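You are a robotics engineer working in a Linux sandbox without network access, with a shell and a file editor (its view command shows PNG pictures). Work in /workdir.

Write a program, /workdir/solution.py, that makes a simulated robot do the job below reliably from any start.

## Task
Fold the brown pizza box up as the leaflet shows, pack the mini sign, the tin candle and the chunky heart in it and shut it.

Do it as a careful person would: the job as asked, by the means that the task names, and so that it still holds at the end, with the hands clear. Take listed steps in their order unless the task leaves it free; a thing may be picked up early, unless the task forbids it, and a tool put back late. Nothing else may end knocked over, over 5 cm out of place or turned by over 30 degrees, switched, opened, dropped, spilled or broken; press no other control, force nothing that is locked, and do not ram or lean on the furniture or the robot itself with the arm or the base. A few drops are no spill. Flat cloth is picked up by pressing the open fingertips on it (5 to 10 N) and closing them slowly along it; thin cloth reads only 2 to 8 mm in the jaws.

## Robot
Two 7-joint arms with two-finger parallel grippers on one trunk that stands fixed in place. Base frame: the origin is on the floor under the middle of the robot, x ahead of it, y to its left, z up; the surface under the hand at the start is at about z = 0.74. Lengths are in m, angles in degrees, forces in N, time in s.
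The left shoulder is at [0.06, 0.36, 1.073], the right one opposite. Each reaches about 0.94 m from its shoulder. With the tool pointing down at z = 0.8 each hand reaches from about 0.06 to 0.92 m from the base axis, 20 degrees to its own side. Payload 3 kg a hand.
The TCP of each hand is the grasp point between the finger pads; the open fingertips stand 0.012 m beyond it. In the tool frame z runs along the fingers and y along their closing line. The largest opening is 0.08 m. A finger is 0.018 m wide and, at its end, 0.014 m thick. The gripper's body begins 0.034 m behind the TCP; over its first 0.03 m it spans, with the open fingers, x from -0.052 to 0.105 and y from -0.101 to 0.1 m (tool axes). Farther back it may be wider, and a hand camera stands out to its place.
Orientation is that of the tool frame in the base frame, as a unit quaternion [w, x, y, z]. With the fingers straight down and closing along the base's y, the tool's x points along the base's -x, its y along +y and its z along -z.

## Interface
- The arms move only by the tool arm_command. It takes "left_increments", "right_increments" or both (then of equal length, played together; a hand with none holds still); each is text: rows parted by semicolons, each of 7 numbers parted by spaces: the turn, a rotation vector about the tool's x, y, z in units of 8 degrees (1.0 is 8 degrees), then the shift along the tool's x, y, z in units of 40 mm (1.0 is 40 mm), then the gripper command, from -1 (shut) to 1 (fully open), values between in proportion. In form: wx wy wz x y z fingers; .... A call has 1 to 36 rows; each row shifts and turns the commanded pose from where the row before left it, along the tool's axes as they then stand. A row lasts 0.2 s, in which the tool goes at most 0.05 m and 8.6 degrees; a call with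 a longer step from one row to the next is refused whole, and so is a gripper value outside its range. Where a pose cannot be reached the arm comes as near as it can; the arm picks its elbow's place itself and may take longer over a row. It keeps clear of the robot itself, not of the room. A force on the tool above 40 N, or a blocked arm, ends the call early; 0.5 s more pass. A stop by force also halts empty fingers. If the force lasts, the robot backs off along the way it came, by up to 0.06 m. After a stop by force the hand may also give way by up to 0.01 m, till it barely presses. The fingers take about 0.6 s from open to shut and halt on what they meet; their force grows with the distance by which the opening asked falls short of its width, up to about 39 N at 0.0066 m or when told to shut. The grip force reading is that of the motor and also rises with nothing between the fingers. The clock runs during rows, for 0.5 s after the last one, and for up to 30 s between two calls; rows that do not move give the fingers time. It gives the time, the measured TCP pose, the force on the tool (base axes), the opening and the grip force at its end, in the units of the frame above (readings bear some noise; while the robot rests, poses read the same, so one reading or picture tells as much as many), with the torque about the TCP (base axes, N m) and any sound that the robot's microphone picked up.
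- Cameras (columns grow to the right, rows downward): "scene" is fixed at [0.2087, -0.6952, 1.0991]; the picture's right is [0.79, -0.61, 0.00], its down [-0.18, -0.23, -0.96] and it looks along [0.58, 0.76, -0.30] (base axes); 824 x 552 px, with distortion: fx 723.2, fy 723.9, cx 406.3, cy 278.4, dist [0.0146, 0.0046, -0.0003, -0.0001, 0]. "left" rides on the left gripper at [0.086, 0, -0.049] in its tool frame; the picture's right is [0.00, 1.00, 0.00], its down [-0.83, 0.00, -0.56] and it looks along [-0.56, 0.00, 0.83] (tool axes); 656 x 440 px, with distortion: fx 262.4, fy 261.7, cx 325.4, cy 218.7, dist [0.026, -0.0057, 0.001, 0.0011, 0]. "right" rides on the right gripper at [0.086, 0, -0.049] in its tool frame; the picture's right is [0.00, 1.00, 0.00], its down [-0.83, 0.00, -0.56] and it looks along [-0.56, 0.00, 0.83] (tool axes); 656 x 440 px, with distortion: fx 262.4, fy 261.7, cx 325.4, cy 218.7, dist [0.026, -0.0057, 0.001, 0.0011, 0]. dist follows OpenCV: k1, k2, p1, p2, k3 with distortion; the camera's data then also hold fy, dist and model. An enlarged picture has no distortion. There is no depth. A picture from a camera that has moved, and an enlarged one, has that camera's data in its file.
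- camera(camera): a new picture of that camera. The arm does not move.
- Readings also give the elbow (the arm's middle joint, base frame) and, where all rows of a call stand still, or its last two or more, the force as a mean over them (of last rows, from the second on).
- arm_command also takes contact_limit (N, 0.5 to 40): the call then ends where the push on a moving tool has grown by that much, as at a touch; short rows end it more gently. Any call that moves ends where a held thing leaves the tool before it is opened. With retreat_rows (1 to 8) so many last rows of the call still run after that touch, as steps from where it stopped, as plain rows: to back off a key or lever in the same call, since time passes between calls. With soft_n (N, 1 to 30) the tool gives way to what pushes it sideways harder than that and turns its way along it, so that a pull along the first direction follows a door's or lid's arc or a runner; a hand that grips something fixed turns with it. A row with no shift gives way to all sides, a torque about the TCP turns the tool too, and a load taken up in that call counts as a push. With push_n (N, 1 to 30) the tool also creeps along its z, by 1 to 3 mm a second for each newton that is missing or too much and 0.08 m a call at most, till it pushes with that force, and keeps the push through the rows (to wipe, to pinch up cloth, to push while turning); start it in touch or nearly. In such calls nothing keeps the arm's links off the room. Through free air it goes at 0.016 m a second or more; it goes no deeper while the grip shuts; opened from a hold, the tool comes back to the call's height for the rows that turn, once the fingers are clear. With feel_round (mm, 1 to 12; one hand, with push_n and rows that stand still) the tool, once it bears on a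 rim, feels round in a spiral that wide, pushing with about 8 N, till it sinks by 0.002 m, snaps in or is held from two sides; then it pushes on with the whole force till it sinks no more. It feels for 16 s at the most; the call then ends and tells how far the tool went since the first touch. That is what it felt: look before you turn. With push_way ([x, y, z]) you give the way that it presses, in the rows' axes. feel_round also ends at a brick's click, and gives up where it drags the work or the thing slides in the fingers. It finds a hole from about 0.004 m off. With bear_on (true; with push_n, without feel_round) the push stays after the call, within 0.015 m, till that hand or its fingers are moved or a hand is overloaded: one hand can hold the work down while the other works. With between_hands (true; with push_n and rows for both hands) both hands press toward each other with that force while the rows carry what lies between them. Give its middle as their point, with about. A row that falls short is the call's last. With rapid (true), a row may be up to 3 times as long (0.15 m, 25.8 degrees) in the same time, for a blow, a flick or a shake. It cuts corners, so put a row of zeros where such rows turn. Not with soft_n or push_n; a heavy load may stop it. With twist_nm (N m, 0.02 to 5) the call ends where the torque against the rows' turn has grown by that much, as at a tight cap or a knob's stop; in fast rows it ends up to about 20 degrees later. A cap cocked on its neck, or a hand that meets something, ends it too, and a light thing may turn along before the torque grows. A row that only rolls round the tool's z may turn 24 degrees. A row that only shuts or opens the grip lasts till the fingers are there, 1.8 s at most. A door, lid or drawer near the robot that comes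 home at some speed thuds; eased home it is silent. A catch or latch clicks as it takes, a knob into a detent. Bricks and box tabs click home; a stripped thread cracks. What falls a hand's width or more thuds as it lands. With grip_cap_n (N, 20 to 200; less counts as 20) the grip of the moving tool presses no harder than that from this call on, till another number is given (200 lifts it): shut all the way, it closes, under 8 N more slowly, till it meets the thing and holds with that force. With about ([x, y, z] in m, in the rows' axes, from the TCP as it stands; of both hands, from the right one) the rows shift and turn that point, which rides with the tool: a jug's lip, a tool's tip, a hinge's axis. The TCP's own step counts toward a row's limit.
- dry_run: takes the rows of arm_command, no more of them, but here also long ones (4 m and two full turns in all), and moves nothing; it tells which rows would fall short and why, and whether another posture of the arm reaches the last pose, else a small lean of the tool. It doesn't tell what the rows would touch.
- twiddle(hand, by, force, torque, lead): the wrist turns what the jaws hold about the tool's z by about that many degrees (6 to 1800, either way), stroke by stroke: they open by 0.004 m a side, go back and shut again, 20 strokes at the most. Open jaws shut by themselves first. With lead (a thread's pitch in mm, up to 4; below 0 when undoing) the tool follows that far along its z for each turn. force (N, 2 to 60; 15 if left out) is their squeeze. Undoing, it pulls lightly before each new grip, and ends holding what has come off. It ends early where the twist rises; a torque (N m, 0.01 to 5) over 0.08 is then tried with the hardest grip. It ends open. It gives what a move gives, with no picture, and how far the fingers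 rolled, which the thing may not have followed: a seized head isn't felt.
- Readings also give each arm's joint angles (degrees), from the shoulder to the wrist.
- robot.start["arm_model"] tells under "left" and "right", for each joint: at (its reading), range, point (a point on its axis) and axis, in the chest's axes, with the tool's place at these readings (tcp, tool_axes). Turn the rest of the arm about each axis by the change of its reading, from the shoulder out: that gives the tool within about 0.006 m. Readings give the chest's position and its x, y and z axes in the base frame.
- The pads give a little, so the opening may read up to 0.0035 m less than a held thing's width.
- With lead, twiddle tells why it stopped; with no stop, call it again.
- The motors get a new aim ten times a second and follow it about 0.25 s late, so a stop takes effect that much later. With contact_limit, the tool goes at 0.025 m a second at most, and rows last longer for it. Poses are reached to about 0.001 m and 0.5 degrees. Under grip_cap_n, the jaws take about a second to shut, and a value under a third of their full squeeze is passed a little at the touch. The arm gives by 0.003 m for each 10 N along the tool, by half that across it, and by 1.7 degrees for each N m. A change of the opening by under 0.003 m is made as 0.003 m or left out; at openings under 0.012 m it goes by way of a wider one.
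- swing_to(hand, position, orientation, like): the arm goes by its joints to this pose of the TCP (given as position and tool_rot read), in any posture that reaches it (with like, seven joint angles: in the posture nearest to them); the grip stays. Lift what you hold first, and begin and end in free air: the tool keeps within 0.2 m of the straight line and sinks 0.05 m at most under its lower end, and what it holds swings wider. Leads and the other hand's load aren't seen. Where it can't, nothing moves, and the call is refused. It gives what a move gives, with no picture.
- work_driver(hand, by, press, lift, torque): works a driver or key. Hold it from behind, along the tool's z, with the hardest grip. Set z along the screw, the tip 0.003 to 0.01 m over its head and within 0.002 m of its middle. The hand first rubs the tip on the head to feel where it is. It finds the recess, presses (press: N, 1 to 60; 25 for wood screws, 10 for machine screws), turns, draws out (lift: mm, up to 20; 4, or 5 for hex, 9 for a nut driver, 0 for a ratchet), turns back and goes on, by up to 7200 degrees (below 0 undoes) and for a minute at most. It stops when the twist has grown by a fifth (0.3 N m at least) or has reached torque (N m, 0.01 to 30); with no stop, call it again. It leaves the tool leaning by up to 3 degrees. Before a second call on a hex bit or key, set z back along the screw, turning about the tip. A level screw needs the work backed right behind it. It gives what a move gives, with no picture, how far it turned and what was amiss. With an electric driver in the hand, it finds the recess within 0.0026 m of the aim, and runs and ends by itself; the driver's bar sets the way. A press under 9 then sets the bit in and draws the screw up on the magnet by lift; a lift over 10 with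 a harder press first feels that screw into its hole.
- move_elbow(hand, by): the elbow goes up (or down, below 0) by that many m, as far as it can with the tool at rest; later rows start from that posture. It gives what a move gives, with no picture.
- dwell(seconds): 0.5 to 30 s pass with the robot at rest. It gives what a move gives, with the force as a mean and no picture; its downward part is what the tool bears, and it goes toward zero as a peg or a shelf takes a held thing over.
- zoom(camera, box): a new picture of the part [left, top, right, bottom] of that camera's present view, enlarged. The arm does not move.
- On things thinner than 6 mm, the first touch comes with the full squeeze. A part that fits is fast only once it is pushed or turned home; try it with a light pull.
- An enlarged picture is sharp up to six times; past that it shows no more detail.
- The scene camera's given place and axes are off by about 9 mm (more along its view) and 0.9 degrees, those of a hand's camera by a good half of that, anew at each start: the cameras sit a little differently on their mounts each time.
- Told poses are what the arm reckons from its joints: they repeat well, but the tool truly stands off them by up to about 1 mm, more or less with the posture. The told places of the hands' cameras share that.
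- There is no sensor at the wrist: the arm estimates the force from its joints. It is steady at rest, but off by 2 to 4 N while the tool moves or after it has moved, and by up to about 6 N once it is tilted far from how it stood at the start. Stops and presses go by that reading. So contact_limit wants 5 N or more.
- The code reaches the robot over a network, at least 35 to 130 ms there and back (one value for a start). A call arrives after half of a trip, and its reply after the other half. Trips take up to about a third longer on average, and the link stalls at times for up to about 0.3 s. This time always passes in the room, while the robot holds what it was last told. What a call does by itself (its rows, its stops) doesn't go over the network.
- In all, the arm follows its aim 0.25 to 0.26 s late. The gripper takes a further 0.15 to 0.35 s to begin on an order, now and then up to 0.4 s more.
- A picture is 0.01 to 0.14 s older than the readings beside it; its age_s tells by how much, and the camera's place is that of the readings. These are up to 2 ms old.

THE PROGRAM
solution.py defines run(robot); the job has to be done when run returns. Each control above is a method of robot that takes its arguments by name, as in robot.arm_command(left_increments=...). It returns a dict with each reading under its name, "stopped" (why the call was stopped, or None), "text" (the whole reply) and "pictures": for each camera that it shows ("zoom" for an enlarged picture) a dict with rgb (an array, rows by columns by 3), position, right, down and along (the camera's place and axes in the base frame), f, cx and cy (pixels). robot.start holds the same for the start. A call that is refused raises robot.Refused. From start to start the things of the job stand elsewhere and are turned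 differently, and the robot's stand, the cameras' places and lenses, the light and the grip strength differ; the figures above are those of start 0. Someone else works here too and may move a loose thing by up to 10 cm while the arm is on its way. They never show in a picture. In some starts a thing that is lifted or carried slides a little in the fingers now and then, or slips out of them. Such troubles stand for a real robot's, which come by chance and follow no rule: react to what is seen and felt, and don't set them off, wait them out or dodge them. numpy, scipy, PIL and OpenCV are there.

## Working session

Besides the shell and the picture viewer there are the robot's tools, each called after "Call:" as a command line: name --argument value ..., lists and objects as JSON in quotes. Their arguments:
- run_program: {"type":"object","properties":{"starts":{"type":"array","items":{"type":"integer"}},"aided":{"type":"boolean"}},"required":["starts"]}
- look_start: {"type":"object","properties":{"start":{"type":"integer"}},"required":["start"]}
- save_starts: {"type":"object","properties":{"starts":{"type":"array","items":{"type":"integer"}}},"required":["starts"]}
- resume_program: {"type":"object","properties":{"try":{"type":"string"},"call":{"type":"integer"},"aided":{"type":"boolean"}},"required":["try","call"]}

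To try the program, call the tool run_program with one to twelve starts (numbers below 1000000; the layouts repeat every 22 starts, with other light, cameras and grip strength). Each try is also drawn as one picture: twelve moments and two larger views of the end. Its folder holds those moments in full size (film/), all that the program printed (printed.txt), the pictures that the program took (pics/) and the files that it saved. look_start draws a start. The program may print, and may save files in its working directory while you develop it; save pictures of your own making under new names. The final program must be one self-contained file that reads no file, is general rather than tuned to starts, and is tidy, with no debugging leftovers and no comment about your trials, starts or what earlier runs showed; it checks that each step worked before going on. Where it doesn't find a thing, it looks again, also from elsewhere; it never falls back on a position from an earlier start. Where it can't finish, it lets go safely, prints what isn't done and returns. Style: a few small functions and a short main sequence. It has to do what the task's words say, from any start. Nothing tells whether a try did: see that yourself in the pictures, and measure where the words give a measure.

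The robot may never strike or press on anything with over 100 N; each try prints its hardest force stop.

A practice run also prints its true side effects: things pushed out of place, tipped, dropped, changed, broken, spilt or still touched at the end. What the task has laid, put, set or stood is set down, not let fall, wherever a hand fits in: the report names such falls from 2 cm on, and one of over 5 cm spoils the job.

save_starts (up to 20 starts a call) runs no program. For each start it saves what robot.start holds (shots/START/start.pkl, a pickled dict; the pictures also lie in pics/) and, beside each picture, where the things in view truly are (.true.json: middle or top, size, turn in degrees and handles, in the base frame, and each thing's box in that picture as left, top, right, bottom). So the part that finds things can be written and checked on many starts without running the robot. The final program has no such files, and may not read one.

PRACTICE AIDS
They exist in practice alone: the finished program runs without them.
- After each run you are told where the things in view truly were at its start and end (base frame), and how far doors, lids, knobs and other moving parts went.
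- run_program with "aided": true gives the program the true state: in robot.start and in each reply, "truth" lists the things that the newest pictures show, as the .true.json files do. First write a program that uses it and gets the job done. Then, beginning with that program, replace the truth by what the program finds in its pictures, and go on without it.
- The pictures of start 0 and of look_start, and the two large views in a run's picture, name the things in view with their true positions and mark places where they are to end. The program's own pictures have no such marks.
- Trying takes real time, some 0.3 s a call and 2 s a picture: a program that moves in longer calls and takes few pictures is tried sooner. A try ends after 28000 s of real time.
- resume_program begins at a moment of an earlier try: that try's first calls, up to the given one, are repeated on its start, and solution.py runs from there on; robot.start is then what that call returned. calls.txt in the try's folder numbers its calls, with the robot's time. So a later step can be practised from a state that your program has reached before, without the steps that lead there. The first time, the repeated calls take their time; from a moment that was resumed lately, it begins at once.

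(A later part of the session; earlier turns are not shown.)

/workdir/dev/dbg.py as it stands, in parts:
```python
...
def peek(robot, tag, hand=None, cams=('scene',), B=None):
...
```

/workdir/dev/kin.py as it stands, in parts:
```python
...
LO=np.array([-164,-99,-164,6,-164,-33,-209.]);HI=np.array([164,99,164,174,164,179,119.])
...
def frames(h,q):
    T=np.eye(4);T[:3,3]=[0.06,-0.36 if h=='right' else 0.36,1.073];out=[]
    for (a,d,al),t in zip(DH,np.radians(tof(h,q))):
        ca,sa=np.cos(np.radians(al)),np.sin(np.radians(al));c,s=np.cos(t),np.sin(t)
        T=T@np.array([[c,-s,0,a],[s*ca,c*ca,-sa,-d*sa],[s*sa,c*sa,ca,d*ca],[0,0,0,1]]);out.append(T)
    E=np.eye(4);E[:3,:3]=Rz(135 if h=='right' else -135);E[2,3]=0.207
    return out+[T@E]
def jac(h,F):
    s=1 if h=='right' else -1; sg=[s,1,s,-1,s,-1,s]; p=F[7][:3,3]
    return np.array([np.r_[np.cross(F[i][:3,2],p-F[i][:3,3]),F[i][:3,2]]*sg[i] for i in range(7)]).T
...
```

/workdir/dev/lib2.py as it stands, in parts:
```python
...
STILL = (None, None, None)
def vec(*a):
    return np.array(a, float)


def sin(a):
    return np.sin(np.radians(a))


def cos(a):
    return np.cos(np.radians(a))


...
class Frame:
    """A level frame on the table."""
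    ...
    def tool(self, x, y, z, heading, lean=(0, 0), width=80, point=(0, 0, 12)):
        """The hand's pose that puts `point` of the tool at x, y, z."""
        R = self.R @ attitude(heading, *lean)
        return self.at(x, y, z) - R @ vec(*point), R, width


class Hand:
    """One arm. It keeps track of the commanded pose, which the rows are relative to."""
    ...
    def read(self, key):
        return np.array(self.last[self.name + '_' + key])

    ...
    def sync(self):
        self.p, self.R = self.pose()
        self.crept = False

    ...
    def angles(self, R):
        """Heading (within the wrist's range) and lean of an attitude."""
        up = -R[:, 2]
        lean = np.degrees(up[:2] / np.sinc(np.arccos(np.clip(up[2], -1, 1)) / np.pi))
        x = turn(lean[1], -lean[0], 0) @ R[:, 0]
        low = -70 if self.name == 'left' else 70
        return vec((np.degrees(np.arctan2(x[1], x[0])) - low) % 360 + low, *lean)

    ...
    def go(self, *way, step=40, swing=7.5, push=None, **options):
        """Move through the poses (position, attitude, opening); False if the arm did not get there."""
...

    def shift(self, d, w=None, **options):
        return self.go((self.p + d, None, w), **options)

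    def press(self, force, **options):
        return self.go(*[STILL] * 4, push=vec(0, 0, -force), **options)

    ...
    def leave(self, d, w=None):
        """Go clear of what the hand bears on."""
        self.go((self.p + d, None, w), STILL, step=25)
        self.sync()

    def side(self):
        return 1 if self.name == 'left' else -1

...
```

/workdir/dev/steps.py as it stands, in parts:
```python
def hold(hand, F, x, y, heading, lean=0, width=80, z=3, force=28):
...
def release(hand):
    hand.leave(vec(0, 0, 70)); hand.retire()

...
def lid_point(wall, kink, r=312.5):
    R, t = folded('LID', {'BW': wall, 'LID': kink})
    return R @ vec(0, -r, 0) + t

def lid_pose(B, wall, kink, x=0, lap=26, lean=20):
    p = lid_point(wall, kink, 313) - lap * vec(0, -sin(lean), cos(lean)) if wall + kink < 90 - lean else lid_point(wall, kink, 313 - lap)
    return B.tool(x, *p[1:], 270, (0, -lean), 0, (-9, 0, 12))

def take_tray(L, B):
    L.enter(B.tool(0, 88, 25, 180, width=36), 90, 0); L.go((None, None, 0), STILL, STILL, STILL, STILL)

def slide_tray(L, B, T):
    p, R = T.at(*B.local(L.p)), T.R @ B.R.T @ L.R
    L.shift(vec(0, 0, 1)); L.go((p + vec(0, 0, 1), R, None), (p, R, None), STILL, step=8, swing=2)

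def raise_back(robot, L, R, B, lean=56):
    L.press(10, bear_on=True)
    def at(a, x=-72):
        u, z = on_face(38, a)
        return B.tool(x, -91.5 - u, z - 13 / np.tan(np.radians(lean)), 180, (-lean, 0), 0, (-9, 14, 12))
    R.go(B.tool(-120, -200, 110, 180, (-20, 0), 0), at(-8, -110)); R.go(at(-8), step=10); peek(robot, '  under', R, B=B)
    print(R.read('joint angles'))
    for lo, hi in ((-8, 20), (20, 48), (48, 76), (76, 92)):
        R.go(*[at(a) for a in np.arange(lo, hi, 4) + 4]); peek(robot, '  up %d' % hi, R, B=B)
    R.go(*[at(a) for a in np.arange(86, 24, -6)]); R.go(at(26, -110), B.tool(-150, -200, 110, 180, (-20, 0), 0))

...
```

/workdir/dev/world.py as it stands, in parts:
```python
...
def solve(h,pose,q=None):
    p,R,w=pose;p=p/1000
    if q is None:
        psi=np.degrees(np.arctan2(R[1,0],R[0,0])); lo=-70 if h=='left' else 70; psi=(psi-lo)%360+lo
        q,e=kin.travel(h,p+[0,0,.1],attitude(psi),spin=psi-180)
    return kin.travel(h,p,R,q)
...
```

```bash
cd /workdir; head -14 runs/070_start6/printed.txt
```

```text
begin | fS=89 nS=89 fFE=90 fBE=90 nBE=89 FW=89 WT=91 IW=88 FLAP=91 | 543.4 104.6 -2.9  
taken | IW=90 | 543.4 103.4 -2.9  | tip [-0.5 88.3 24.3] F [ 0.4 -0.7 -1.3] w 9.4
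slid |  | 506.2 110.4 0.2  | tip [-0.4 88.5 24.7] F [ 1.8 -0.  -0.3] w 9.4
   SHORT right [ 1.1 -3.4 11.2]
   SHORT right [-8.2  0.3  4.8]
  under | fW=91 nW=91 | 507.3 109.9 -0.1  | tip [ -85.4 -142.8  -16.9] F [-0.1  0.7 -0.5] w 0.0
[ -31.    91.3   59.9  144.4 -163.5  102.2  118.7]
   SHORT right [ -3.1  -1.2 -13.2]
  up 20 |  | 507.3 109.9 -0.1  | tip [ -80.3 -143.1  -16.5] F [-0.9  1.1 -0.9] w 0.0
  up 48 | BW=16 LID=-2 | 508.4 110.6 0.4 4 | tip [ -77.8 -134.4   10.4] F [-2.9 -8.4 -5.6] w 0.0
  up 76 | BW=62 | 508.6 110.6 0.3 2 | tip [ -77.6 -117.4   20.9] F [-2.7 -5.2 -2.7] w 0.0
  up 92 | BW=86 | 508.6 110.6 0.3 2 | tip [ -77.9 -106.2   22.9] F [-3.2 -4.1 -0.8] w 0.0
   SHORT right [  39.2   61.2 -112.4]
back | BW=29 | 508.4 109.6 0.4  
```

```bash
cd /workdir/dev; cat > c5.py <<'E'
from world import *
from kin import frames,jac,LO,HI
np.set_printoptions(precision=0,suppress=True,linewidth=150)
def ikj3(h,p,R,j3,q):
    q=q.copy(); q[2]=j3; idx=[0,1,3,4,5,6]
    for _ in range(60):
        F=frames(h,q); e=np.r_[p/1000-F[7][:3,3],0.3*Rot.from_matrix(R@F[7][:3,:3].T).as_rotvec()]
        if np.linalg.norm(e)<3e-4: break
        J=jac(h,F)[:,idx];J[3:]*=0.3
        d=np.degrees(J.T@np.linalg.solve(J@J.T+2e-4*np.eye(6),e)); q[idx]+=d*min(1,10/np.abs(d).max())
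    return q,np.linalg.norm(e)*1000
def path(B,xyz,heading,lean,j3,w=0,pt=(0,0,12)):
    q=np.array([25,35,j3,110,0,45,30-(heading-180)],float)
    for t in np.linspace(0,1,7):
        p,R,_=B.tool(*xyz,heading,t*vec(*lean),w,pt); q,e=ikj3('right',p,R,j3,q)
    return q,e
if __name__=='__main__':
  for edge in (440,560):
   for th,dx in ((0,58),(-20,75),(-35,85)):
    for yb in (100,200):
      B=Frame(edge+dx,yb,th); s=''
      for j3 in (-25,0,25,50):
        q,e=path(B,(-76,-140,-14),180,(-54,0),j3); F=frames('right',q)
        s+=' j3=%d: j2 %d j5 %d j6 %d j7 %d%s|'%(j3,q[1],q[4],q[5],q[6],'!' if e>1 else '')
      print(edge,th,yb,s,F[4][:3,3]*1000,F[3][:3,3]*1000)
  for edge in (440,560):
    B=Frame(edge+58,100,0)
    for j3 in (-25,0,25): print('S',edge,path(B,(-117,-140,15),270,(0,-55),j3))
E
python c5.py
```

```text
440 0 100  j3=-25: j2 61 j5 59 j6 -37 j7 30| j3=0: j2 33 j5 -121 j6 48 j7 170| j3=25: j2 36 j5 -125 j6 60 j7 162| j3=50: j2 52 j5 -135 j6 78 j7 148| [289. -86. 916.] [ 348. -324. 1222.]
440 0 200  j3=-25: j2 43 j5 -100 j6 32 j7 164| j3=0: j2 39 j5 -108 j6 46 j7 160| j3=25: j2 42 j5 -115 j6 60 j7 154| j3=50: j2 58 j5 -127 j6 79 j7 144| [287.   9. 913.] [ 345. -258. 1195.]
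440 -20 100  j3=-25: j2 40 j5 -78 j6 38 j7 161| j3=0: j2 36 j5 -88 j6 53 j7 162| j3=25: j2 40 j5 -97 j6 67 j7 162| j3=50: j2 55 j5 -110 j6 87 j7 157| [263.   7. 921.] [ 335. -248. 1210.]
440 -20 200  j3=-25: j2 47 j5 -61 j6 41 j7 147| j3=0: j2 44 j5 -77 j6 55 j7 152| j3=25: j2 48 j5 -90 j6 70 j7 154| j3=50: j2 62 j5 -106 j6 90 j7 151| [258. 100. 917.] [ 321. -191. 1173.]
440 -35 100  j3=-25: j2 45 j5 -50 j6 46 j7 149| j3=0: j2 41 j5 -66 j6 59 j7 157| j3=25: j2 45 j5 -79 j6 73 j7 161| j3=50: j2 59 j5 -95 j6 94 j7 161| [262.  80. 922.] [ 324. -205. 1186.]
440 -35 200  j3=-25: j2 54 j5 -37 j6 54 j7 138| j3=0: j2 50 j5 -58 j6 66 j7 148| j3=25: j2 55 j5 -75 j6 79 j7 153| j3=50: j2 68 j5 -94 j6 98 j7 154| [254. 173. 919.] [ 299. -148. 1141.]
560 0 100  j3=-25: j2 63 j5 49 j6 -37 j7 21| j3=0: j2 39 j5 -128 j6 41 j7 162| j3=25: j2 43 j5 -133 j6 53 j7 152| j3=50: j2 59 j5 -142 j6 69 j7 135| [ 402. -101.  906.] [ 365. -372. 1188.]
560 0 200  j3=-25: j2 49 j5 -105 j6 26 j7 158| j3=0: j2 45 j5 -113 j6 40 j7 152| j3=25: j2 49 j5 -121 j6 54 j7 144| j3=50: j2 64 j5 -134 j6 71 j7 132| [400.  -5. 903.] [ 368. -298. 1162.]
560 -20 100  j3=-25: j2 46 j5 -83 j6 34 j7 154| j3=0: j2 42 j5 -95 j6 49 j7 154| j3=25: j2 46 j5 -105 j6 63 j7 152| j3=50: j2 60 j5 -120 j6 83 j7 145| [372.  -7. 913.] [ 361. -294. 1181.]
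560 -20 200  j3=-25: j2 53 j5 -64 j6 37 j7 140| j3=0: j2 50 j5 -82 j6 52 j7 144| j3=25: j2 53 j5 -97 j6 66 j7 144| j3=50: j2 67 j5 -115 j6 85 j7 140| [367.  88. 909.] [ 349. -225. 1145.]
560 -35 100  j3=-25: j2 50 j5 -55 j6 43 j7 142| j3=0: j2 47 j5 -73 j6 57 j7 149| j3=25: j2 51 j5 -87 j6 72 j7 151| j3=50: j2 64 j5 -105 j6 91 j7 149| [368.  69. 916.] [ 351. -240. 1159.]
560 -35 200  j3=-25: j2 60 j5 -40 j6 52 j7 131| j3=0: j2 57 j5 -63 j6 64 j7 140| j3=25: j2 61 j5 -82 j6 77 j7 143| j3=50: j2 73 j5 -103 j6 94 j7 142| [361. 163. 912.] [ 324. -171. 1114.]
S 440 (array([  59.,   29.,  -25.,  145.,  119.,   61., -165.]), np.float64(0.15182152116319036))
S 440 (array([  32.,   27.,    0.,  144.,  116.,   51., -170.]), np.float64(0.1102668091324913))
S 440 (array([-15.,  57.,  25., 141., -69., -37., -26.]), np.float64(0.14989511002302228))
S 560 (array([  49.,   38.,  -25.,  127.,  108.,   62., -154.]), np.float64(0.07605375986278848))
S 560 (array([  25.,   35.,    0.,  127.,  101.,   49., -158.]), np.float64(0.07860477204898975))
S 560 (array([   0.,   38.,   25.,  126.,   93.,   36., -159.]), np.float64(0.10602124604878853))
```

```bash
cd /workdir; python - <<'E'
s=open('dev/steps.py').read()
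i=s.index('def raise_back')
s=s[:i]+'''def behind(B, p, lean, x=-76):
    return B.tool(x, p[1], p[2], 270, (0, -lean), 80, (-9, -47, 12))

def raise_back(robot, L, R, B):
    L.press(10, bear_on=True)
    def end(k):
        lean, lap = np.interp(k, (0, 20), (40, 48)), np.interp(k, (0, 20), (8, 26))
        p = lid_point(0, k, 314) - lap * vec(0, -sin(lean), cos(lean)) if k < 90 - lean else lid_point(0, k, 314 - lap)
        return behind(B, p, lean)
    def wall(a):
        r = np.interp(a, (40, 76), (6, -8))
        p = lid_point(a, 60, 139.7 + r) if r > 0 else lid_point(a, 0, 139.7 + r)
        return behind(B, p + vec(0, 1.5, 0), np.interp(a, (20, 76), (48, 25)))
    R.go(behind(B, vec(0, -335, 70), 25), behind(B, vec(0, -325, -5), 40)); R.go(end(0), step=6); peek(robot, '  at', R, B=B)
    for lo, hi in ((0, 20), (20, 44), (44, 68)):
        R.go(*[end(a) for a in np.arange(lo, hi, 4) + 4]); peek(robot, '  lid %d' % hi, R, B=B)
    print(R.read('joint angles'))
    for r, gap in ((80, 0), (30, 3), (6, 3)):
        R.go(behind(B, lid_point(0, 68, 139.7 + r) - vec(0, gap, 0), 48), step=15); peek(robot, '  down %d' % r, R, B=B)
    for lo, hi in ((-4, 16), (16, 40), (40, 68), (68, 92)):
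        R.go(*[wall(a) for a in np.arange(lo, hi, 4) + 4]); peek(robot, '  up %d' % hi, R, B=B)
    R.go(*[wall(a) for a in np.arange(86, 24, -6)]); R.shift(B.R @ vec(0, -30, 5), step=10)

def heard(hand):
    print([l for l in hand.last['text'].split('\\n') if 'heard' in l])
'''
open('dev/steps.py','w').write(s)
E
sh dev/mk <<'E'
def run(robot):
    L,R=Hand(robot,'left'),Hand(robot,'right')
    B,A=peek(robot,'begin')
    take_tray(L,B); B,A=peek(robot,'taken',L)
    slide_tray(L,B,Frame(508,110,0)); B,A=peek(robot,'slid',L)
    raise_back(robot,L,R,B)
    B,A=peek(robot,'back')
E
```

```text
(no output)
```

Call:
resume_program --try "067_start6" --call 234 --aided true

```text
start 6: the program ran to its end; ended at 378 s after 34 calls; force stops 0; side effects: shipper front is still touched; shipper inner is still touched; shipper lid is still touched; picture: runs/071_start6/film.png
truly, at the start (base frame, m): brown pizza box middle [0.574, 0.095, 0.741], turned -177.0 degrees; mini sign middle [0.618, -0.327, 0.751], turned -92.0 degrees; brown pizza box inside top [0.574, 0.094, 0.743], turned -177.0 degrees; tin candle middle [0.844, -0.317, 0.756], turned -105.0 degrees; chunky heart middle [0.659, 0.348, 0.75], turned 83.0 degrees; brown pizza box front wall middle [0.567, 0.211, 0.741], turned to -0.0 degrees (shut 90.0, open 0.0); brown pizza box wall top middle [0.566, 0.238, 0.741], turned to -0.0 degrees (shut 90.0, open 0.0); brown pizza box inner wall middle [0.564, 0.265, 0.741], turned to 0.0 degrees (shut 90.0, open 0.0); brown pizza box left front ear middle [0.678, 0.219, 0.741], turned to -0.0 degrees (shut 90.0, open 0.0); brown pizza box left side middle [0.684, 0.102, 0.741], turned to 0.0 degrees (shut 90.0, open 0.0);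 brown pizza box right front ear middle [0.457, 0.206, 0.741], turned to -0.0 degrees (shut 90.0, open 0.0); brown pizza box right lid wing middle [0.486, -0.139, 0.741], turned to 0.0 degrees (shut 90.0, open 0.0); brown pizza box right side middle [0.463, 0.089, 0.741], turned to -0.0 degrees (shut 90.0, open 0.0); brown pizza box lid flap middle [0.593, -0.236, 0.741], turned to 0.0 degrees (shut 90.0, open 0.0); brown pizza box lid middle [0.587, -0.131, 0.741], turned to 0.0 degrees (shut 90.0, open 0.0); brown pizza box back wall middle [0.58, -0.02, 0.741], turned to -0.0 degrees (shut 90.0, open 0.0)
truly, at the end (base frame, m): brown pizza box middle [0.51, 0.109, 0.741], turned 180.0 degrees; mini sign middle [0.618, -0.327, 0.751], turned -92.0 degrees; brown pizza box inside top [0.51, 0.108, 0.743], turned 180.0 degrees; tin candle middle [0.844, -0.317, 0.756], turned -105.0 degrees; brown pizza box right lid wing middle [0.428, -0.068, 0.85], turned to 91.0 degrees (shut 90.0, open 0.0); brown pizza box right back ear middle [0.45, 0.021, 0.766], turned to 89.0 degrees (shut 90.0, open 0.0); brown pizza box right side middle [0.423, 0.109, 0.766], turned to 89.3 degrees (shut 90.0, open 0.0); brown pizza box left side middle [0.597, 0.109, 0.766], turned to 89.3 degrees (shut 90.0, open 0.0); brown pizza box lid middle [0.51, -0.079, 0.835], turned to 6.5 degrees (shut 90.0, open 0.0); brown pizza box back wall middle [0.51, -0.001, 0.757], turned to 39.7 degrees (shut 90.0, open 0.0); brown pizza box left back ear middle [0.57, 0.021, 0.766], turned to 90.2 degrees (shut 90.0, open 0.0); brown pizza box lid flap middle [0.51, -0.124, 0.911], turned to 90.6 degrees (shut 90.0, open 0.0); brown pizza box left lid wing middle [0.591, -0.068, 0.85], turned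 to 90.8 degrees (shut 90.0, open 0.0)
truly, parts that move: brown pizza box front wall turns from 90 (shut) to 0 (open) degrees: -0 at the start, -0 to 89.5 on the way, 89.5 at the end; brown pizza box wall top turns from 90 (shut) to 0 (open) degrees: -0 at the start, -0 to 90.9 on the way, 90.9 at the end; brown pizza box inner wall turns from 90 (shut) to 0 (open) degrees: 0 at the start, 0 to 90 on the way, 89.6 at the end; brown pizza box left front ear turns from 90 (shut) to 0 (open) degrees: -0 at the start, -0 to 89.6 on the way, 89.6 at the end; brown pizza box left side turns from 90 (shut) to 0 (open) degrees: 0 at the start, 0 to 89.3 on the way, 89.3 at the end; brown pizza box right front ear turns from 90 (shut) to 0 (open) degrees: -0 at the start, -0 to -0 on the way, -0 at the end; brown pizza box right lid wing turns from 90 (shut) to 0 (open) degrees: 0 at the start, 0 to 91 on the way, 91 at the end; brown pizza box right side turns from 90 (shut) to 0 (open) degrees: -0 at the start, -0 to 89.3 on the way, 89.3 at the end
begin | fS=89 nS=89 fFE=90 fBE=90 nBE=89 FW=89 WT=91 IW=88 FLAP=91 | 543.4 104.6 -2.9  
taken | IW=90 | 543.6 103.6 -2.9  | tip [-0.9 88.4 24.6] F [ 0.5 -1.  -1.6] w 9.4
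slid | fW=91 | 508.4 110.2 -0.2  | tip [-0.6 88.6 24.6] F [ 2.  -0.2 -0.3] w 9.4
  at | nW=91 | 508.7 109.1 0.1  | tip [-122.4 -315.4  -11. ] F [-1.8  0.8 -0.9] w 79.9
  lid 20 | BW=9 LID=8 | 508.8 110.4 -0.2  | tip [-121.6 -290.8   37.1] F [-1.8  0.2 -1.4] w 79.9
  lid 44 | BW=23 LID=15 | 508.6 110.4 -0.4  | tip [-122.7 -253.8   97.5] F [-1.   0.6 -0.1] w 79.9
  lid 68 | BW=37 LID=20 | 508.7 110.1 0.1 1 | tip [-122.1 -203.4  132.4] F [-2.9  0.2 -1.7] w 79.9
[-65.1  51.1  69.1 162.3 -40.   -2.  -54.2]
  down 80 | BW=34 LID=16 | 508.7 109.9 0.1  | tip [-122.  -177.3   69.1] F [-1.9  1.1  1.1] w 79.9
  down 30 | BW=32 LID=14 | 508.7 109.9 0.1 1 | tip [-122.2 -161.3   23. ] F [-2.1  1.6  0.1] w 79.9
  down 6 | BW=30 LID=13 | 509.3 109.9 -0.1  | tip [-122.4 -152.3    0.4] F [-2.3  1.  -1.1] w 79.9
  up 16 | BW=33 LID=14 | 509.3 109.9 -0.1 1 | tip [-122.1 -145.1   14. ] F [-1.   1.5 -2.1] w 79.9
  up 40 | BW=44 LID=16 | 509.3 109.1 -0.1 1 | tip [-122.2 -134.1   34.1] F [-2.  -0.1 -1.5] w 79.9
  up 68 | BW=66 LID=7 | 509.4 109.6 -0.3 1 | tip [-121.8 -116.3   38. ] F [ 0.1 -2.  -0.9] w 79.9
  up 92 | nBE=90 BW=90 | 509.4 109.6 -0.3 1 | tip [-121.6  -99.4   38.6] F [-1.1 -3.7 -0.2] w 79.9
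back | nBE=89 BW=40 | 509.7 109.1 0.1
```

```bash
cd /workdir; python - <<'E'
s=open('dev/steps.py').read()
i=s.index('def raise_back')
s=s[:i]+'''def raise_back(robot, L, R, B):
    L.press(10, bear_on=True)
    def at(t):
        lean, lap, kink = np.interp(t, (40, 90), (36, 20)), np.interp(t, (0, 30, 70), (9, 24, 36)), min(t / 2, 18)
        p = lid_point(t - kink, kink, 314) - lap * vec(0, -sin(lean), cos(lean)) if t < 90 - lean else lid_point(t - kink, kink, 314 - lap)
        return behind(B, p, lean)
    R.go(behind(B, vec(0, -335, 70), 25), behind(B, vec(0, -325, -6), 36)); R.go(at(0), step=6); peek(robot, '  at', R, B=B)
    for lo, hi in ((0, 20), (20, 44), (44, 68), (68, 88), (88, 108)):
        R.go(*[at(a) for a in np.arange(lo, hi, 4) + 4]); peek(robot, '  lid %d' % hi, R, B=B)
    print(R.read('joint angles'))
    R.go(*[at(a) for a in np.arange(102, 34, -6)]); R.shift(B.R @ vec(0, -45, 0), step=15)

def heard(hand):
    print([l for l in hand.last['text'].split('\\n') if 'heard' in l])

def shut(robot, L, R, B):
    p, A, w = lid_pose(B, 35, 5)
    R.go((p + B.R @ vec(0, -35, 0), A, w), (p, A, w)); peek(robot, '  behind', R, B=B)
    def at(t): return lid_pose(B, min(t - 5, 85), t - min(t - 5, 85), lap=np.interp(t, (70, 150), (26, 50)))
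    for lo, hi in ((45, 72), (72, 99), (99, 117)):
        R.go(*[at(a) for a in np.arange(lo, hi, 3) + 3]); peek(robot, '  over %d' % hi, R, B=B)
    L.go((None, None, 24), STILL, STILL); L.leave(vec(0, 0, 35)); L.go(B.tool(0, 190, 62, 180, width=80)); L.go(B.tool(0, 150, 20, 180, (0, 25), 80, (0, -54, 12)))
    L.go(B.tool(0, 94, 20, 180, (0, 25), 80, (0, -54, 12)), step=15)
    for lo, hi in ((117, 135), (135, 150)):
        R.go(*[at(a) for a in np.arange(lo, hi, 3) + 3]); peek(robot, '  over %d' % hi, R, B=B)
    for a in (156, 162, 166, 170, 175, 180):
        R.go(at(a), STILL, step=5); peek(robot, '  over %d' % a, R, B=B); heard(R)
    R.press(8); peek(robot, '  pressed', R, B=B); heard(R)
    R.go((R.p + vec(0, 0, 15), None, None), step=3); peek(robot, '  eased', R, B=B)
    R.go((R.p + vec(0, 0, 60), None, None), step=10); peek(robot, '  eased', R, B=B)
'''
open('dev/steps.py','w').write(s)
E
sh dev/mk <<'E'
def run(robot):
    L,R=Hand(robot,'left'),Hand(robot,'right')
    B,A=peek(robot,'begin')
    take_tray(L,B); B,A=peek(robot,'taken',L)
    slide_tray(L,B,Frame(508,110,0)); B,A=peek(robot,'slid',L)
    raise_back(robot,L,R,B)
    B,A=peek(robot,'back')
    shut(robot,L,R,B)
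E
```

```text
(no output)
```

Call:
resume_program --try "067_start6" --call 234 --aided true

```text
start 6: the program ran to its end; ended at 404 s after 59 calls; force stops 2, the hardest at 40 N; side effects: none; picture: runs/072_start6/film.png
truly, at the start (base frame, m): brown pizza box middle [0.574, 0.095, 0.741], turned -177.0 degrees; mini sign middle [0.618, -0.327, 0.751], turned -92.0 degrees; brown pizza box inside top [0.574, 0.094, 0.743], turned -177.0 degrees; tin candle middle [0.844, -0.317, 0.756], turned -105.0 degrees; chunky heart middle [0.659, 0.348, 0.75], turned 83.0 degrees; brown pizza box front wall middle [0.567, 0.211, 0.741], turned to -0.0 degrees (shut 90.0, open 0.0); brown pizza box wall top middle [0.566, 0.238, 0.741], turned to -0.0 degrees (shut 90.0, open 0.0); brown pizza box inner wall middle [0.564, 0.265, 0.741], turned to 0.0 degrees (shut 90.0, open 0.0); brown pizza box left front ear middle [0.678, 0.219, 0.741], turned to -0.0 degrees (shut 90.0, open 0.0); brown pizza box left side middle [0.684, 0.102, 0.741], turned to 0.0 degrees (shut 90.0, open 0.0); brown pizza box right front ear middle [0.457, 0.206, 0.741], turned to -0.0 degrees (shut 90.0, open 0.0); brown pizza box right lid wing middle [0.486, -0.139, 0.741], turned to 0.0 degrees (shut 90.0, open 0.0); brown pizza box right side middle [0.463, 0.089, 0.741], turned to -0.0 degrees (shut 90.0, open 0.0); brown pizza box lid flap middle [0.593, -0.236, 0.741], turned to 0.0 degrees (shut 90.0, open 0.0); brown pizza box lid middle [0.587, -0.131, 0.741], turned to 0.0 degrees (shut 90.0, open 0.0); brown pizza box back wall middle [0.58, -0.02, 0.741], turned to -0.0 degrees (shut 90.0, open 0.0)
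truly, at the end (base frame, m): brown pizza box middle [0.51, 0.109, 0.742], turned -180.0 degrees; mini sign middle [0.618, -0.327, 0.751], turned -92.0 degrees; brown pizza box inside top [0.51, 0.108, 0.743], turned -180.0 degrees; tin candle middle [0.844, -0.317, 0.756], turned -105.0 degrees; chunky heart middle [0.659, 0.348, 0.75], turned 83.0 degrees; brown pizza box front wall middle [0.51, 0.201, 0.766], turned to 89.4 degrees (shut 90.0, open 0.0); brown pizza box wall top middle [0.51, 0.198, 0.79], turned to 89.7 degrees (shut 90.0, open 0.0); brown pizza box inner wall middle [0.51, 0.194, 0.766], turned to 89.5 degrees (shut 90.0, open 0.0); brown pizza box right front ear middle [0.452, 0.198, 0.766], turned to 89.6 degrees (shut 90.0, open 0.0); brown pizza box left front ear middle [0.567, 0.198, 0.766], turned to 89.6 degrees (shut 90.0, open 0.0); brown pizza box left side middle [0.597, 0.11, 0.766], turned to 89.2 degrees (shut 90.0, open 0.0); brown pizza box right side middle [0.423, 0.109, 0.766], turned to 89.2 degrees (shut 90.0, open 0.0); brown pizza box left back ear middle [0.57, 0.021, 0.766], turned to 90.2 degrees (shut 90.0, open 0.0); brown pizza box right back ear middle [0.45, 0.021, 0.766], turned to 88.8 degrees (shut 90.0, open 0.0); brown pizza box back wall middle [0.51, -0.006, 0.742], turned to -0.6 degrees (shut 90.0, open 0.0); brown pizza box lid middle [0.51, -0.11, 0.775], turned to 23.5 degrees (shut 90.0, open 0.0)
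truly, parts that move: brown pizza box front wall turns from 90 (shut) to 0 (open) degrees: -0 at the start, -0 to 89.8 on the way, 89.4 at the end; brown pizza box wall top turns from 90 (shut) to 0 (open) degrees: -0 at the start, -0 to 90.8 on the way, 89.7 at the end; brown pizza box inner wall turns from 90 (shut) to 0 (open) degrees: 0 at the start, 0 to 90 on the way, 89.5 at the end; brown pizza box left front ear turns from 90 (shut) to 0 (open) degrees: -0 at the start, -0 to 89.6 on the way, 89.6 at the end; brown pizza box left side turns from 90 (shut) to 0 (open) degrees: 0 at the start, 0 to 89.3 on the way, 89.2 at the end; brown pizza box right front ear turns from 90 (shut) to 0 (open) degrees: -0 at the start, -0 to 89.6 on the way, 89.6 at the end; brown pizza box right lid wing turns from 90 (shut) to 0 (open) degrees: 0 at the start, 0 to 91 on the way, 91 at the end; brown pizza box right side turns from 90 (shut) to 0 (open) degrees: -0 at the start, -0 to 89.3 on the way, 89.2 at the end
begin | fS=89 nS=89 fFE=90 fBE=90 nBE=89 FW=89 WT=91 IW=88 FLAP=91 | 543.4 104.6 -2.9  
taken | IW=90 | 543.6 103.6 -2.9  | tip [-0.9 88.4 24.6] F [ 0.5 -1.  -1.6] w 9.4
slid | fW=91 | 508.4 110.2 -0.2  | tip [-0.6 88.6 24.6] F [ 2.  -0.2 -0.3] w 9.4
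  at | nW=91 | 509.3 109.9 -0.1  | tip [-122.3 -316.5  -12. ] F [-2.1  1.8  0.3] w 79.9
  lid 20 | BW=10 LID=10 | 509.3 109.9 -0.1  | tip [-122.7 -299.8   48.2] F [-2.1 -0.3 -0.3] w 79.9
  lid 44 | BW=8 LID=40 | 509.4 110.4 -0.3  | tip [-122.2 -253.5  115.6] F [-1.  -1.6  0.8] w 79.9
  lid 68 | BW=15 LID=61 | 509.3 109.9 -0.1 1 | tip [-122.2 -184.1  163.5] F [-0.6  0.8 -0.9] w 79.9
  lid 88 | BW=9 LID=86 | 509.4 109.6 -0.3  | tip [-122.4 -122.6  183.2] F [-0.8  1.2  1.3] w 79.9
  lid 108 | BW=-0 LID=32 | 509.4 109.6 -0.3  | tip [-122.6  -59.1  179.8] F [-1.1  0.3 -0.4] w 79.9
[-32.5  24.2  77.7 141.9 -25.4  20.5 -25.8]
back | LID=23 FLAP=74 | 510.4 109.4 0.4  
  behind |  | 510.2 109.4 0.2  | tip [  -0.  -265.3  112.5] F [-0.4  1.3  0.9] w 0.0
  over 72 |  | 509.8 109.4 0.2  | tip [  -0.2 -166.2  183.1] F [-0.4  0.8 -0.6] w 0.0
  over 99 |  | 509.8 109.4 0.2  | tip [  0.1 -84.7 185.2] F [-0.9  1.3 -0.1] w 0.0
  over 117 |  | 509.8 109.4 0.2  | tip [  0.5 -46.1 166.9] F [-1.5  1.   0.9] w 0.0
   STOP left stopped in row 4 (left hand): the force on the tool passed its limit at 40 N (the readings are from after the 
   STOP left stopped in row 3 (left hand): the force on the tool passed its limit at 40 N (the readings are from after the 
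  over 135 | WT=90 | 509.8 109.4 0.2  | tip [  0.4 -15.9 139. ] F [-0.2  0.7  0.3] w 0.0
  over 150 |  | 509.8 109.4 0.2  | tip [  0.5   1.1 111.3] F [-1.2  1.3  0.8] w 0.0
  over 156 |  | 509.8 109.4 0.2  | tip [ 0.6  7.2 99.6] F [-0.9  1.9  0.7] w 0.0
[]
  over 162 |  | 509.8 109.4 0.2  | tip [ 0.8 11.7 87.9] F [-0.6  1.5  1.4] w 0.0
[]
  over 166 |  | 509.8 109.4 0.2  | tip [ 0.3 14.4 79.1] F [-0.9  1.8  1.6] w 0.0
[]
  over 170 |  | 509.8 109.4 0.2  | tip [ 0.7 17.1 70.7] F [-0.5  1.3  1. ] w 0.0
[]
  over 175 |  | 509.8 109.4 0.2  | tip [ 0.9 18.  60. ] F [0.  1.6 0.9] w 0.0
[]
  over 180 |  | 509.8 109.4 0.2  | tip [ 0.5 19.4 50. ] F [-1.1  2.1  0.3] w 0.0
[]
  pressed |  | 509.6 109.4 0.3  | tip [ 0.6 19.3 37.6] F [-0.5  1.5  0.7] w 0.0
[]
  eased |  | 509.8 109.4 0.2  | tip [ 0.1 19.2 52.5] F [-0.4  0.7 -0.5] w 0.0
  eased |  | 509.8 109.4 0.2  | tip [  0.3  18.6 112.3] F [-1.   2.5 -1.2] w 0.0
```

```bash
cd /workdir; head -12 runs/072_start6/printed.txt
```

```text
begin | fS=89 nS=89 fFE=90 fBE=90 nBE=89 FW=89 WT=91 IW=88 FLAP=91 | 543.4 104.6 -2.9  
taken | IW=90 | 543.6 103.6 -2.9  | tip [-0.9 88.4 24.6] F [ 0.5 -1.  -1.6] w 9.4
slid | fW=91 | 508.4 110.2 -0.2  | tip [-0.6 88.6 24.6] F [ 2.  -0.2 -0.3] w 9.4
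  at | nW=91 | 509.3 109.9 -0.1  | tip [-122.3 -316.5  -12. ] F [-2.1  1.8  0.3] w 79.9
  lid 20 | BW=10 LID=10 | 509.3 109.9 -0.1  | tip [-122.7 -299.8   48.2] F [-2.1 -0.3 -0.3] w 79.9
  lid 44 | BW=8 LID=40 | 509.4 110.4 -0.3  | tip [-122.2 -253.5  115.6] F [-1.  -1.6  0.8] w 79.9
  lid 68 | BW=15 LID=61 | 509.3 109.9 -0.1 1 | tip [-122.2 -184.1  163.5] F [-0.6  0.8 -0.9] w 79.9
  lid 88 | BW=9 LID=86 | 509.4 109.6 -0.3  | tip [-122.4 -122.6  183.2] F [-0.8  1.2  1.3] w 79.9
  lid 108 | BW=-0 LID=32 | 509.4 109.6 -0.3  | tip [-122.6  -59.1  179.8] F [-1.1  0.3 -0.4] w 79.9
[-32.5  24.2  77.7 141.9 -25.4  20.5 -25.8]
back | LID=23 FLAP=74 | 510.4 109.4 0.4  
  behind |  | 510.2 109.4 0.2  | tip [  -0.  -265.3  112.5] F [-0.4  1.3  0.9] w 0.0
```

```bash
cd /workdir; python - <<'E'
s=open('dev/steps.py').read()
old=open('runs/071_start6/solution.py').read()
i=s.index('def raise_back'); j=s.index('def heard')
s=s[:i]+old[old.index('def raise_back'):old.index('def heard')]+s[j:]
s=s.replace('''L.leave(vec(0, 0, 35)); L.go(B.tool(0, 190, 62, 180, width=80)); L.go(B.tool(0, 150, 20, 180, (0, 25), 80, (0, -54, 12)))
    L.go(B.tool(0, 94, 20, 180, (0, 25), 80, (0, -54, 12)), step=15)''','''L.leave(vec(0, 0, 45)); L.go(B.tool(0, 190, 80, 180, width=0)); L.go(B.tool(0, 130, 36, 90, (0, 25), 0, (-9, 0, 12)))
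    L.go(B.tool(0, 94, 36, 90, (0, 25), 0, (-9, 0, 12)), step=15)''')
open('dev/steps.py','w').write(s)
E
tail -3 runs/071_start6/calls.txt
sh dev/mk <<'E'
def run(robot):
    L,R=Hand(robot,'left'),Hand(robot,'right'); L.w=0
    B,A=peek(robot,'begin')
    R.go(behind(B,vec(0,-260,50),40),behind(B,vec(0,-310,120),20))
    B,A=peek(robot,'back'); print(R.read('joint angles'))
    shut(robot,L,R,B)
E
```

```text
266 376.2 s arm_command
267 377.6 s arm_command
268 377.7 s camera
```

Call:
resume_program --try "071_start6" --call 268 --aided true

```text
start 6: the program ran to its end; ended at 417 s after 38 calls; force stops 5, the hardest at 49 N; side effects: shipper is still touched; shipper lid is still touched; shipper flap is still touched; shipper right side is still touched; shipper left side is still touched; picture: runs/073_start6/film.png
truly, at the start (base frame, m): brown pizza box middle [0.574, 0.095, 0.741], turned -177.0 degrees; mini sign middle [0.618, -0.327, 0.751], turned -92.0 degrees; brown pizza box inside top [0.574, 0.094, 0.743], turned -177.0 degrees; tin candle middle [0.844, -0.317, 0.756], turned -105.0 degrees; chunky heart middle [0.659, 0.348, 0.75], turned 83.0 degrees; brown pizza box front wall middle [0.567, 0.211, 0.741], turned to -0.0 degrees (shut 90.0, open 0.0); brown pizza box wall top middle [0.566, 0.238, 0.741], turned to -0.0 degrees (shut 90.0, open 0.0); brown pizza box inner wall middle [0.564, 0.265, 0.741], turned to 0.0 degrees (shut 90.0, open 0.0); brown pizza box left front ear middle [0.678, 0.219, 0.741], turned to -0.0 degrees (shut 90.0, open 0.0); brown pizza box left side middle [0.684, 0.102, 0.741], turned to 0.0 degrees (shut 90.0, open 0.0); brown pizza box right front ear middle [0.457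, 0.206, 0.741], turned to -0.0 degrees (shut 90.0, open 0.0); brown pizza box right lid wing middle [0.486, -0.139, 0.741], turned to 0.0 degrees (shut 90.0, open 0.0); brown pizza box right side middle [0.463, 0.089, 0.741], turned to -0.0 degrees (shut 90.0, open 0.0); brown pizza box lid flap middle [0.593, -0.236, 0.741], turned to 0.0 degrees (shut 90.0, open 0.0); brown pizza box lid middle [0.587, -0.131, 0.741], turned to 0.0 degrees (shut 90.0, open 0.0); brown pizza box back wall middle [0.58, -0.02, 0.741], turned to -0.0 degrees (shut 90.0, open 0.0)
truly, at the end (base frame, m): brown pizza box middle [0.512, 0.241, 0.773], turned 180.0 degrees; mini sign middle [0.618, -0.327, 0.751], turned -92.0 degrees; tin candle middle [0.844, -0.317, 0.756], turned -105.0 degrees; chunky heart middle [0.659, 0.348, 0.75], turned 83.0 degrees; brown pizza box lid middle [0.512, 0.131, 0.937], turned to 1.8 degrees (shut 90.0, open 0.0); brown pizza box back wall middle [0.512, 0.15, 0.828], turned to 58.2 degrees (shut 90.0, open 0.0); brown pizza box lid flap middle [0.512, 0.122, 1.003], turned to 172.0 degrees (shut 90.0, open 0.0); brown pizza box right back ear middle [0.452, 0.167, 0.826], turned to 89.0 degrees (shut 90.0, open 0.0); brown pizza box left lid wing middle [0.594, 0.148, 0.943], turned to 90.8 degrees (shut 90.0, open 0.0); brown pizza box left back ear middle [0.572, 0.166, 0.826], turned to 90.4 degrees (shut 90.0, open 0.0); brown pizza box right side middle [0.426, 0.25, 0.796], turned to 89.3 degrees (shut 90.0, open 0.0); brown pizza box right lid wing middle [0.43, 0.149, 0.943], turned to 90.9 degrees (shut 90.0, open 0.0); brown pizza box left side middle [0.599, 0.249, 0.796], turned to 89.2 degrees (shut 90.0, open 0.0); box leaflet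 middle [0.935, -0.007, 0.873], turned -84.0 degrees
truly, parts that move: brown pizza box front wall turns from 90 (shut) to 0 (open) degrees: -0 at the start, -0 to 90.5 on the way, 89.8 at the end; brown pizza box wall top turns from 90 (shut) to 0 (open) degrees: -0 at the start, -0 to 91 on the way, 89.2 at the end; brown pizza box inner wall turns from 90 (shut) to 0 (open) degrees: 0 at the start, 0 to 90.3 on the way, 90.3 at the end; brown pizza box left front ear turns from 90 (shut) to 0 (open) degrees: -0 at the start, -0 to 90 on the way, 89.6 at the end; brown pizza box left side turns from 90 (shut) to 0 (open) degrees: 0 at the start, 0 to 89.3 on the way, 89.2 at the end; brown pizza box right front ear turns from 90 (shut) to 0 (open) degrees: -0 at the start, -0 to -0 on the way, -0 at the end; brown pizza box right lid wing turns from 90 (shut) to 0 (open) degrees: 0 at the start, 0 to 91 on the way, 90.9 at the end; brown pizza box right side turns from 90 (shut) to 0 (open) degrees: -0 at the start, -0 to 89.3 on the way, 89.3 at the end
begin | fS=89 nS=89 fBE=90 nBE=89 IW=90 BW=40 LID=6 fW=91 nW=91 FLAP=91 | 509.7 109.1 0.1  
back | BW=32 LID=5 | 509.6 109.4 0.3  
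[-89.1  31.1  90.3 165.5 -38.3  17.8 -51.8]
  behind | FW=90 WT=91 BW=34 | 509.8 109.4 0.2  | tip [   0.2 -265.6  111.9] F [-0.6  0.8  0.2] w 0.0
  over 72 | BW=63 LID=10 | 509.8 109.4 0.2  | tip [   0.1 -167.1  182.8] F [-0.5  0.9 -0.6] w 0.0
  over 99 | BW=85 LID=13 | 510.2 109.4 0.2  | tip [ -0.1 -85.8 184.5] F [-0.2  0.2  1.8] w 0.0
  over 117 | nBE=90 BW=90 LID=24 | 510.2 109.4 0.2  | tip [ -0.2 -46.1 167.5] F [-0.4  0.3  1.6] w 0.0
  over 135 | nBE=89 BW=67 LID=14 FLAP=152 | 509.4 228.6 0.4  | tip [  0.9 -16.3 141.1] F [-0.7 -1.3  5.7] w 0.0
  over 150 | BW=82 LID=-1 FLAP=170 | 509.4 229.6 0.4  | tip [  0.6   0.3 114.3] F [-1.  -3.   8.8] w 0.0
  over 156 | nBE=90 BW=90 LID=-11 FLAP=172 | 509.3 229.9 0.6  | tip [  2.2   7.7 112.6] F [-2.2 -4.1 29.1] w 0.0
[]
   STOP right stopped in row 3 (right hand): the force on the tool passed its limit at 46 N (the readings are from after the
  over 162 | BW=88 LID=-8 | 509.4 231.4 0.4  | tip [  2.2   8.8 111. ] F [-0.9 -1.6  0.5] w 9.4
[]
   STOP right stopped in row 6 (right hand): the force on the tool passed its limit at 49 N (the readings are from after the
  over 166 | BW=88 LID=-7 | 509.6 233.6 0.3  | tip [  3.7  10.8 109.2] F [-1.4 -0.7  1.6] w 0.0
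[]
   STOP right stopped in row 6 (right hand): the force on the tool passed its limit at 44 N (the readings are from after the
  over 170 | BW=89 LID=-8 | 510.3 234.9 0.6  | tip [  4.6  13.2 108.9] F [-1.3 -1.5  0.1] w 0.0
[]
   STOP right stopped in row 6 (right hand): the force on the tool passed its limit at 48 N (the readings are from after the
  over 175 |  | 510.4 236.4 0.4  | tip [  4.7  14.6 108.4] F [-0.6 -2.1  1.1] w 0.0
[]
   STOP right stopped in row 5 (right hand): the force on the tool passed its limit at 47 N (the readings are from after the
  over 180 |  | 511.0 238.1 0.7  | tip [  5.9  16.1 107.9] F [-0.4 -1.9  1.9] w 0.0
[]
  pressed | LID=-9 | 511.3 238.1 0.6  | tip [  5.9  15.9 107.7] F [-1.2 -2.2  7.9] w 0.0
[]
  eased | nBE=89 BW=83 LID=-6 | 511.4 239.4 0.4 3 | tip [  6.1  15.4 118.2] F [-0.4 -0.9 -1.8] w 0.0
  eased | BW=58 LID=2 | 512.5 242.4 -0.5 20 | tip [  5.5  15.7 169.8] F [  1.8   6.3 -20.4] w 0.2
```

```bash
cd /workdir; python - <<'E'
s=open('dev/steps.py').read()
i=s.index('def shut(')
s=s[:i]+'''def shut(robot, L, R, B):
    hold(L, B, 86.6, 45, 90, 30, 0, z=49.5, force=12)
    p, A, w = lid_pose(B, 32, 5)
    R.go((p + B.R @ vec(0, -35, 0), A, w), (p, A, w)); peek(robot, '  behind', R, B=B)
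    def at(t): return lid_pose(B, min(t - 5, 85), t - min(t - 5, 85), lap=np.interp(t, (70, 150), (26, 50)))
    for lo, hi in ((45, 99), (99, 120)):
        R.go(*[at(a) for a in np.arange(lo, hi, 3) + 3]); peek(robot, '  over %d' % hi, R, B=B)
    L.leave(B.R @ vec(0, 12, 12)); L.go(B.tool(0, 125, 62, 90, (0, 28), 0, (-9, 0, 12)), B.tool(0, 110, 36, 90, (0, 28), 0, (-9, 0, 12)))
    L.go(B.tool(0, 89, 36, 90, (0, 28), 0, (-9, 0, 12)), step=10)
    for lo, hi in ((120, 135), (135, 150)):
        R.go(*[at(a) for a in np.arange(lo, hi, 3) + 3]); peek(robot, '  over %d' % hi, R, B=B)
    for a in (156, 162, 166, 170, 175, 180):
        R.go(at(a), STILL, step=5); peek(robot, '  over %d' % a, R, B=B); heard(R)
    R.press(8); peek(robot, '  pressed', R, B=B); heard(R)
    R.go((R.p + vec(0, 0, 15), None, None), step=3); peek(robot, '  eased', R, B=B)
    R.go((R.p + vec(0, 0, 60), None, None), step=10); peek(robot, '  eased', R, B=B)
'''
open('dev/steps.py','w').write(s)
s=open('dev/lib2.py').read()
s=s.replace('''    def shift(self, d''','''    def swing(self, pose):
        """Go to the pose by the joints, with the elbow up."""
        p, R, _ = pose
        azimuth = np.degrees(np.arctan2(360 - p[1] * self.side(), p[0] - 60))
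        like = [azimuth - 8, 25, 8, 115, 0, 45, azimuth + (self.angles(R)[0] - 180) * self.side()]
        self.last = self.robot.swing_to(hand=self.name, position=list(p / 1000), orientation=list(Rot.from_matrix(R).as_quat()[[3, 0, 1, 2]]), like=like)
        self.sync()

    def shift(self, d''')
open('dev/lib2.py','w').write(s)
E
sh dev/mk <<'E'
def run(robot):
    L,R=Hand(robot,'left'),Hand(robot,'right'); L.w=0
    B,A=peek(robot,'begin')
    R.go(behind(B,vec(0,-260,50),40),behind(B,vec(0,-330,140),20))
    print(R.read('joint angles'))
    R.swing(B.tool(0,-370,200,270)); print(R.read('joint angles'), R.last['text'][:200])
    L.go((None,None,30),STILL,STILL); release(L)
    B,A=peek(robot,'back')
    shut(robot,L,R,B)
E
```

```text
(no output)
```

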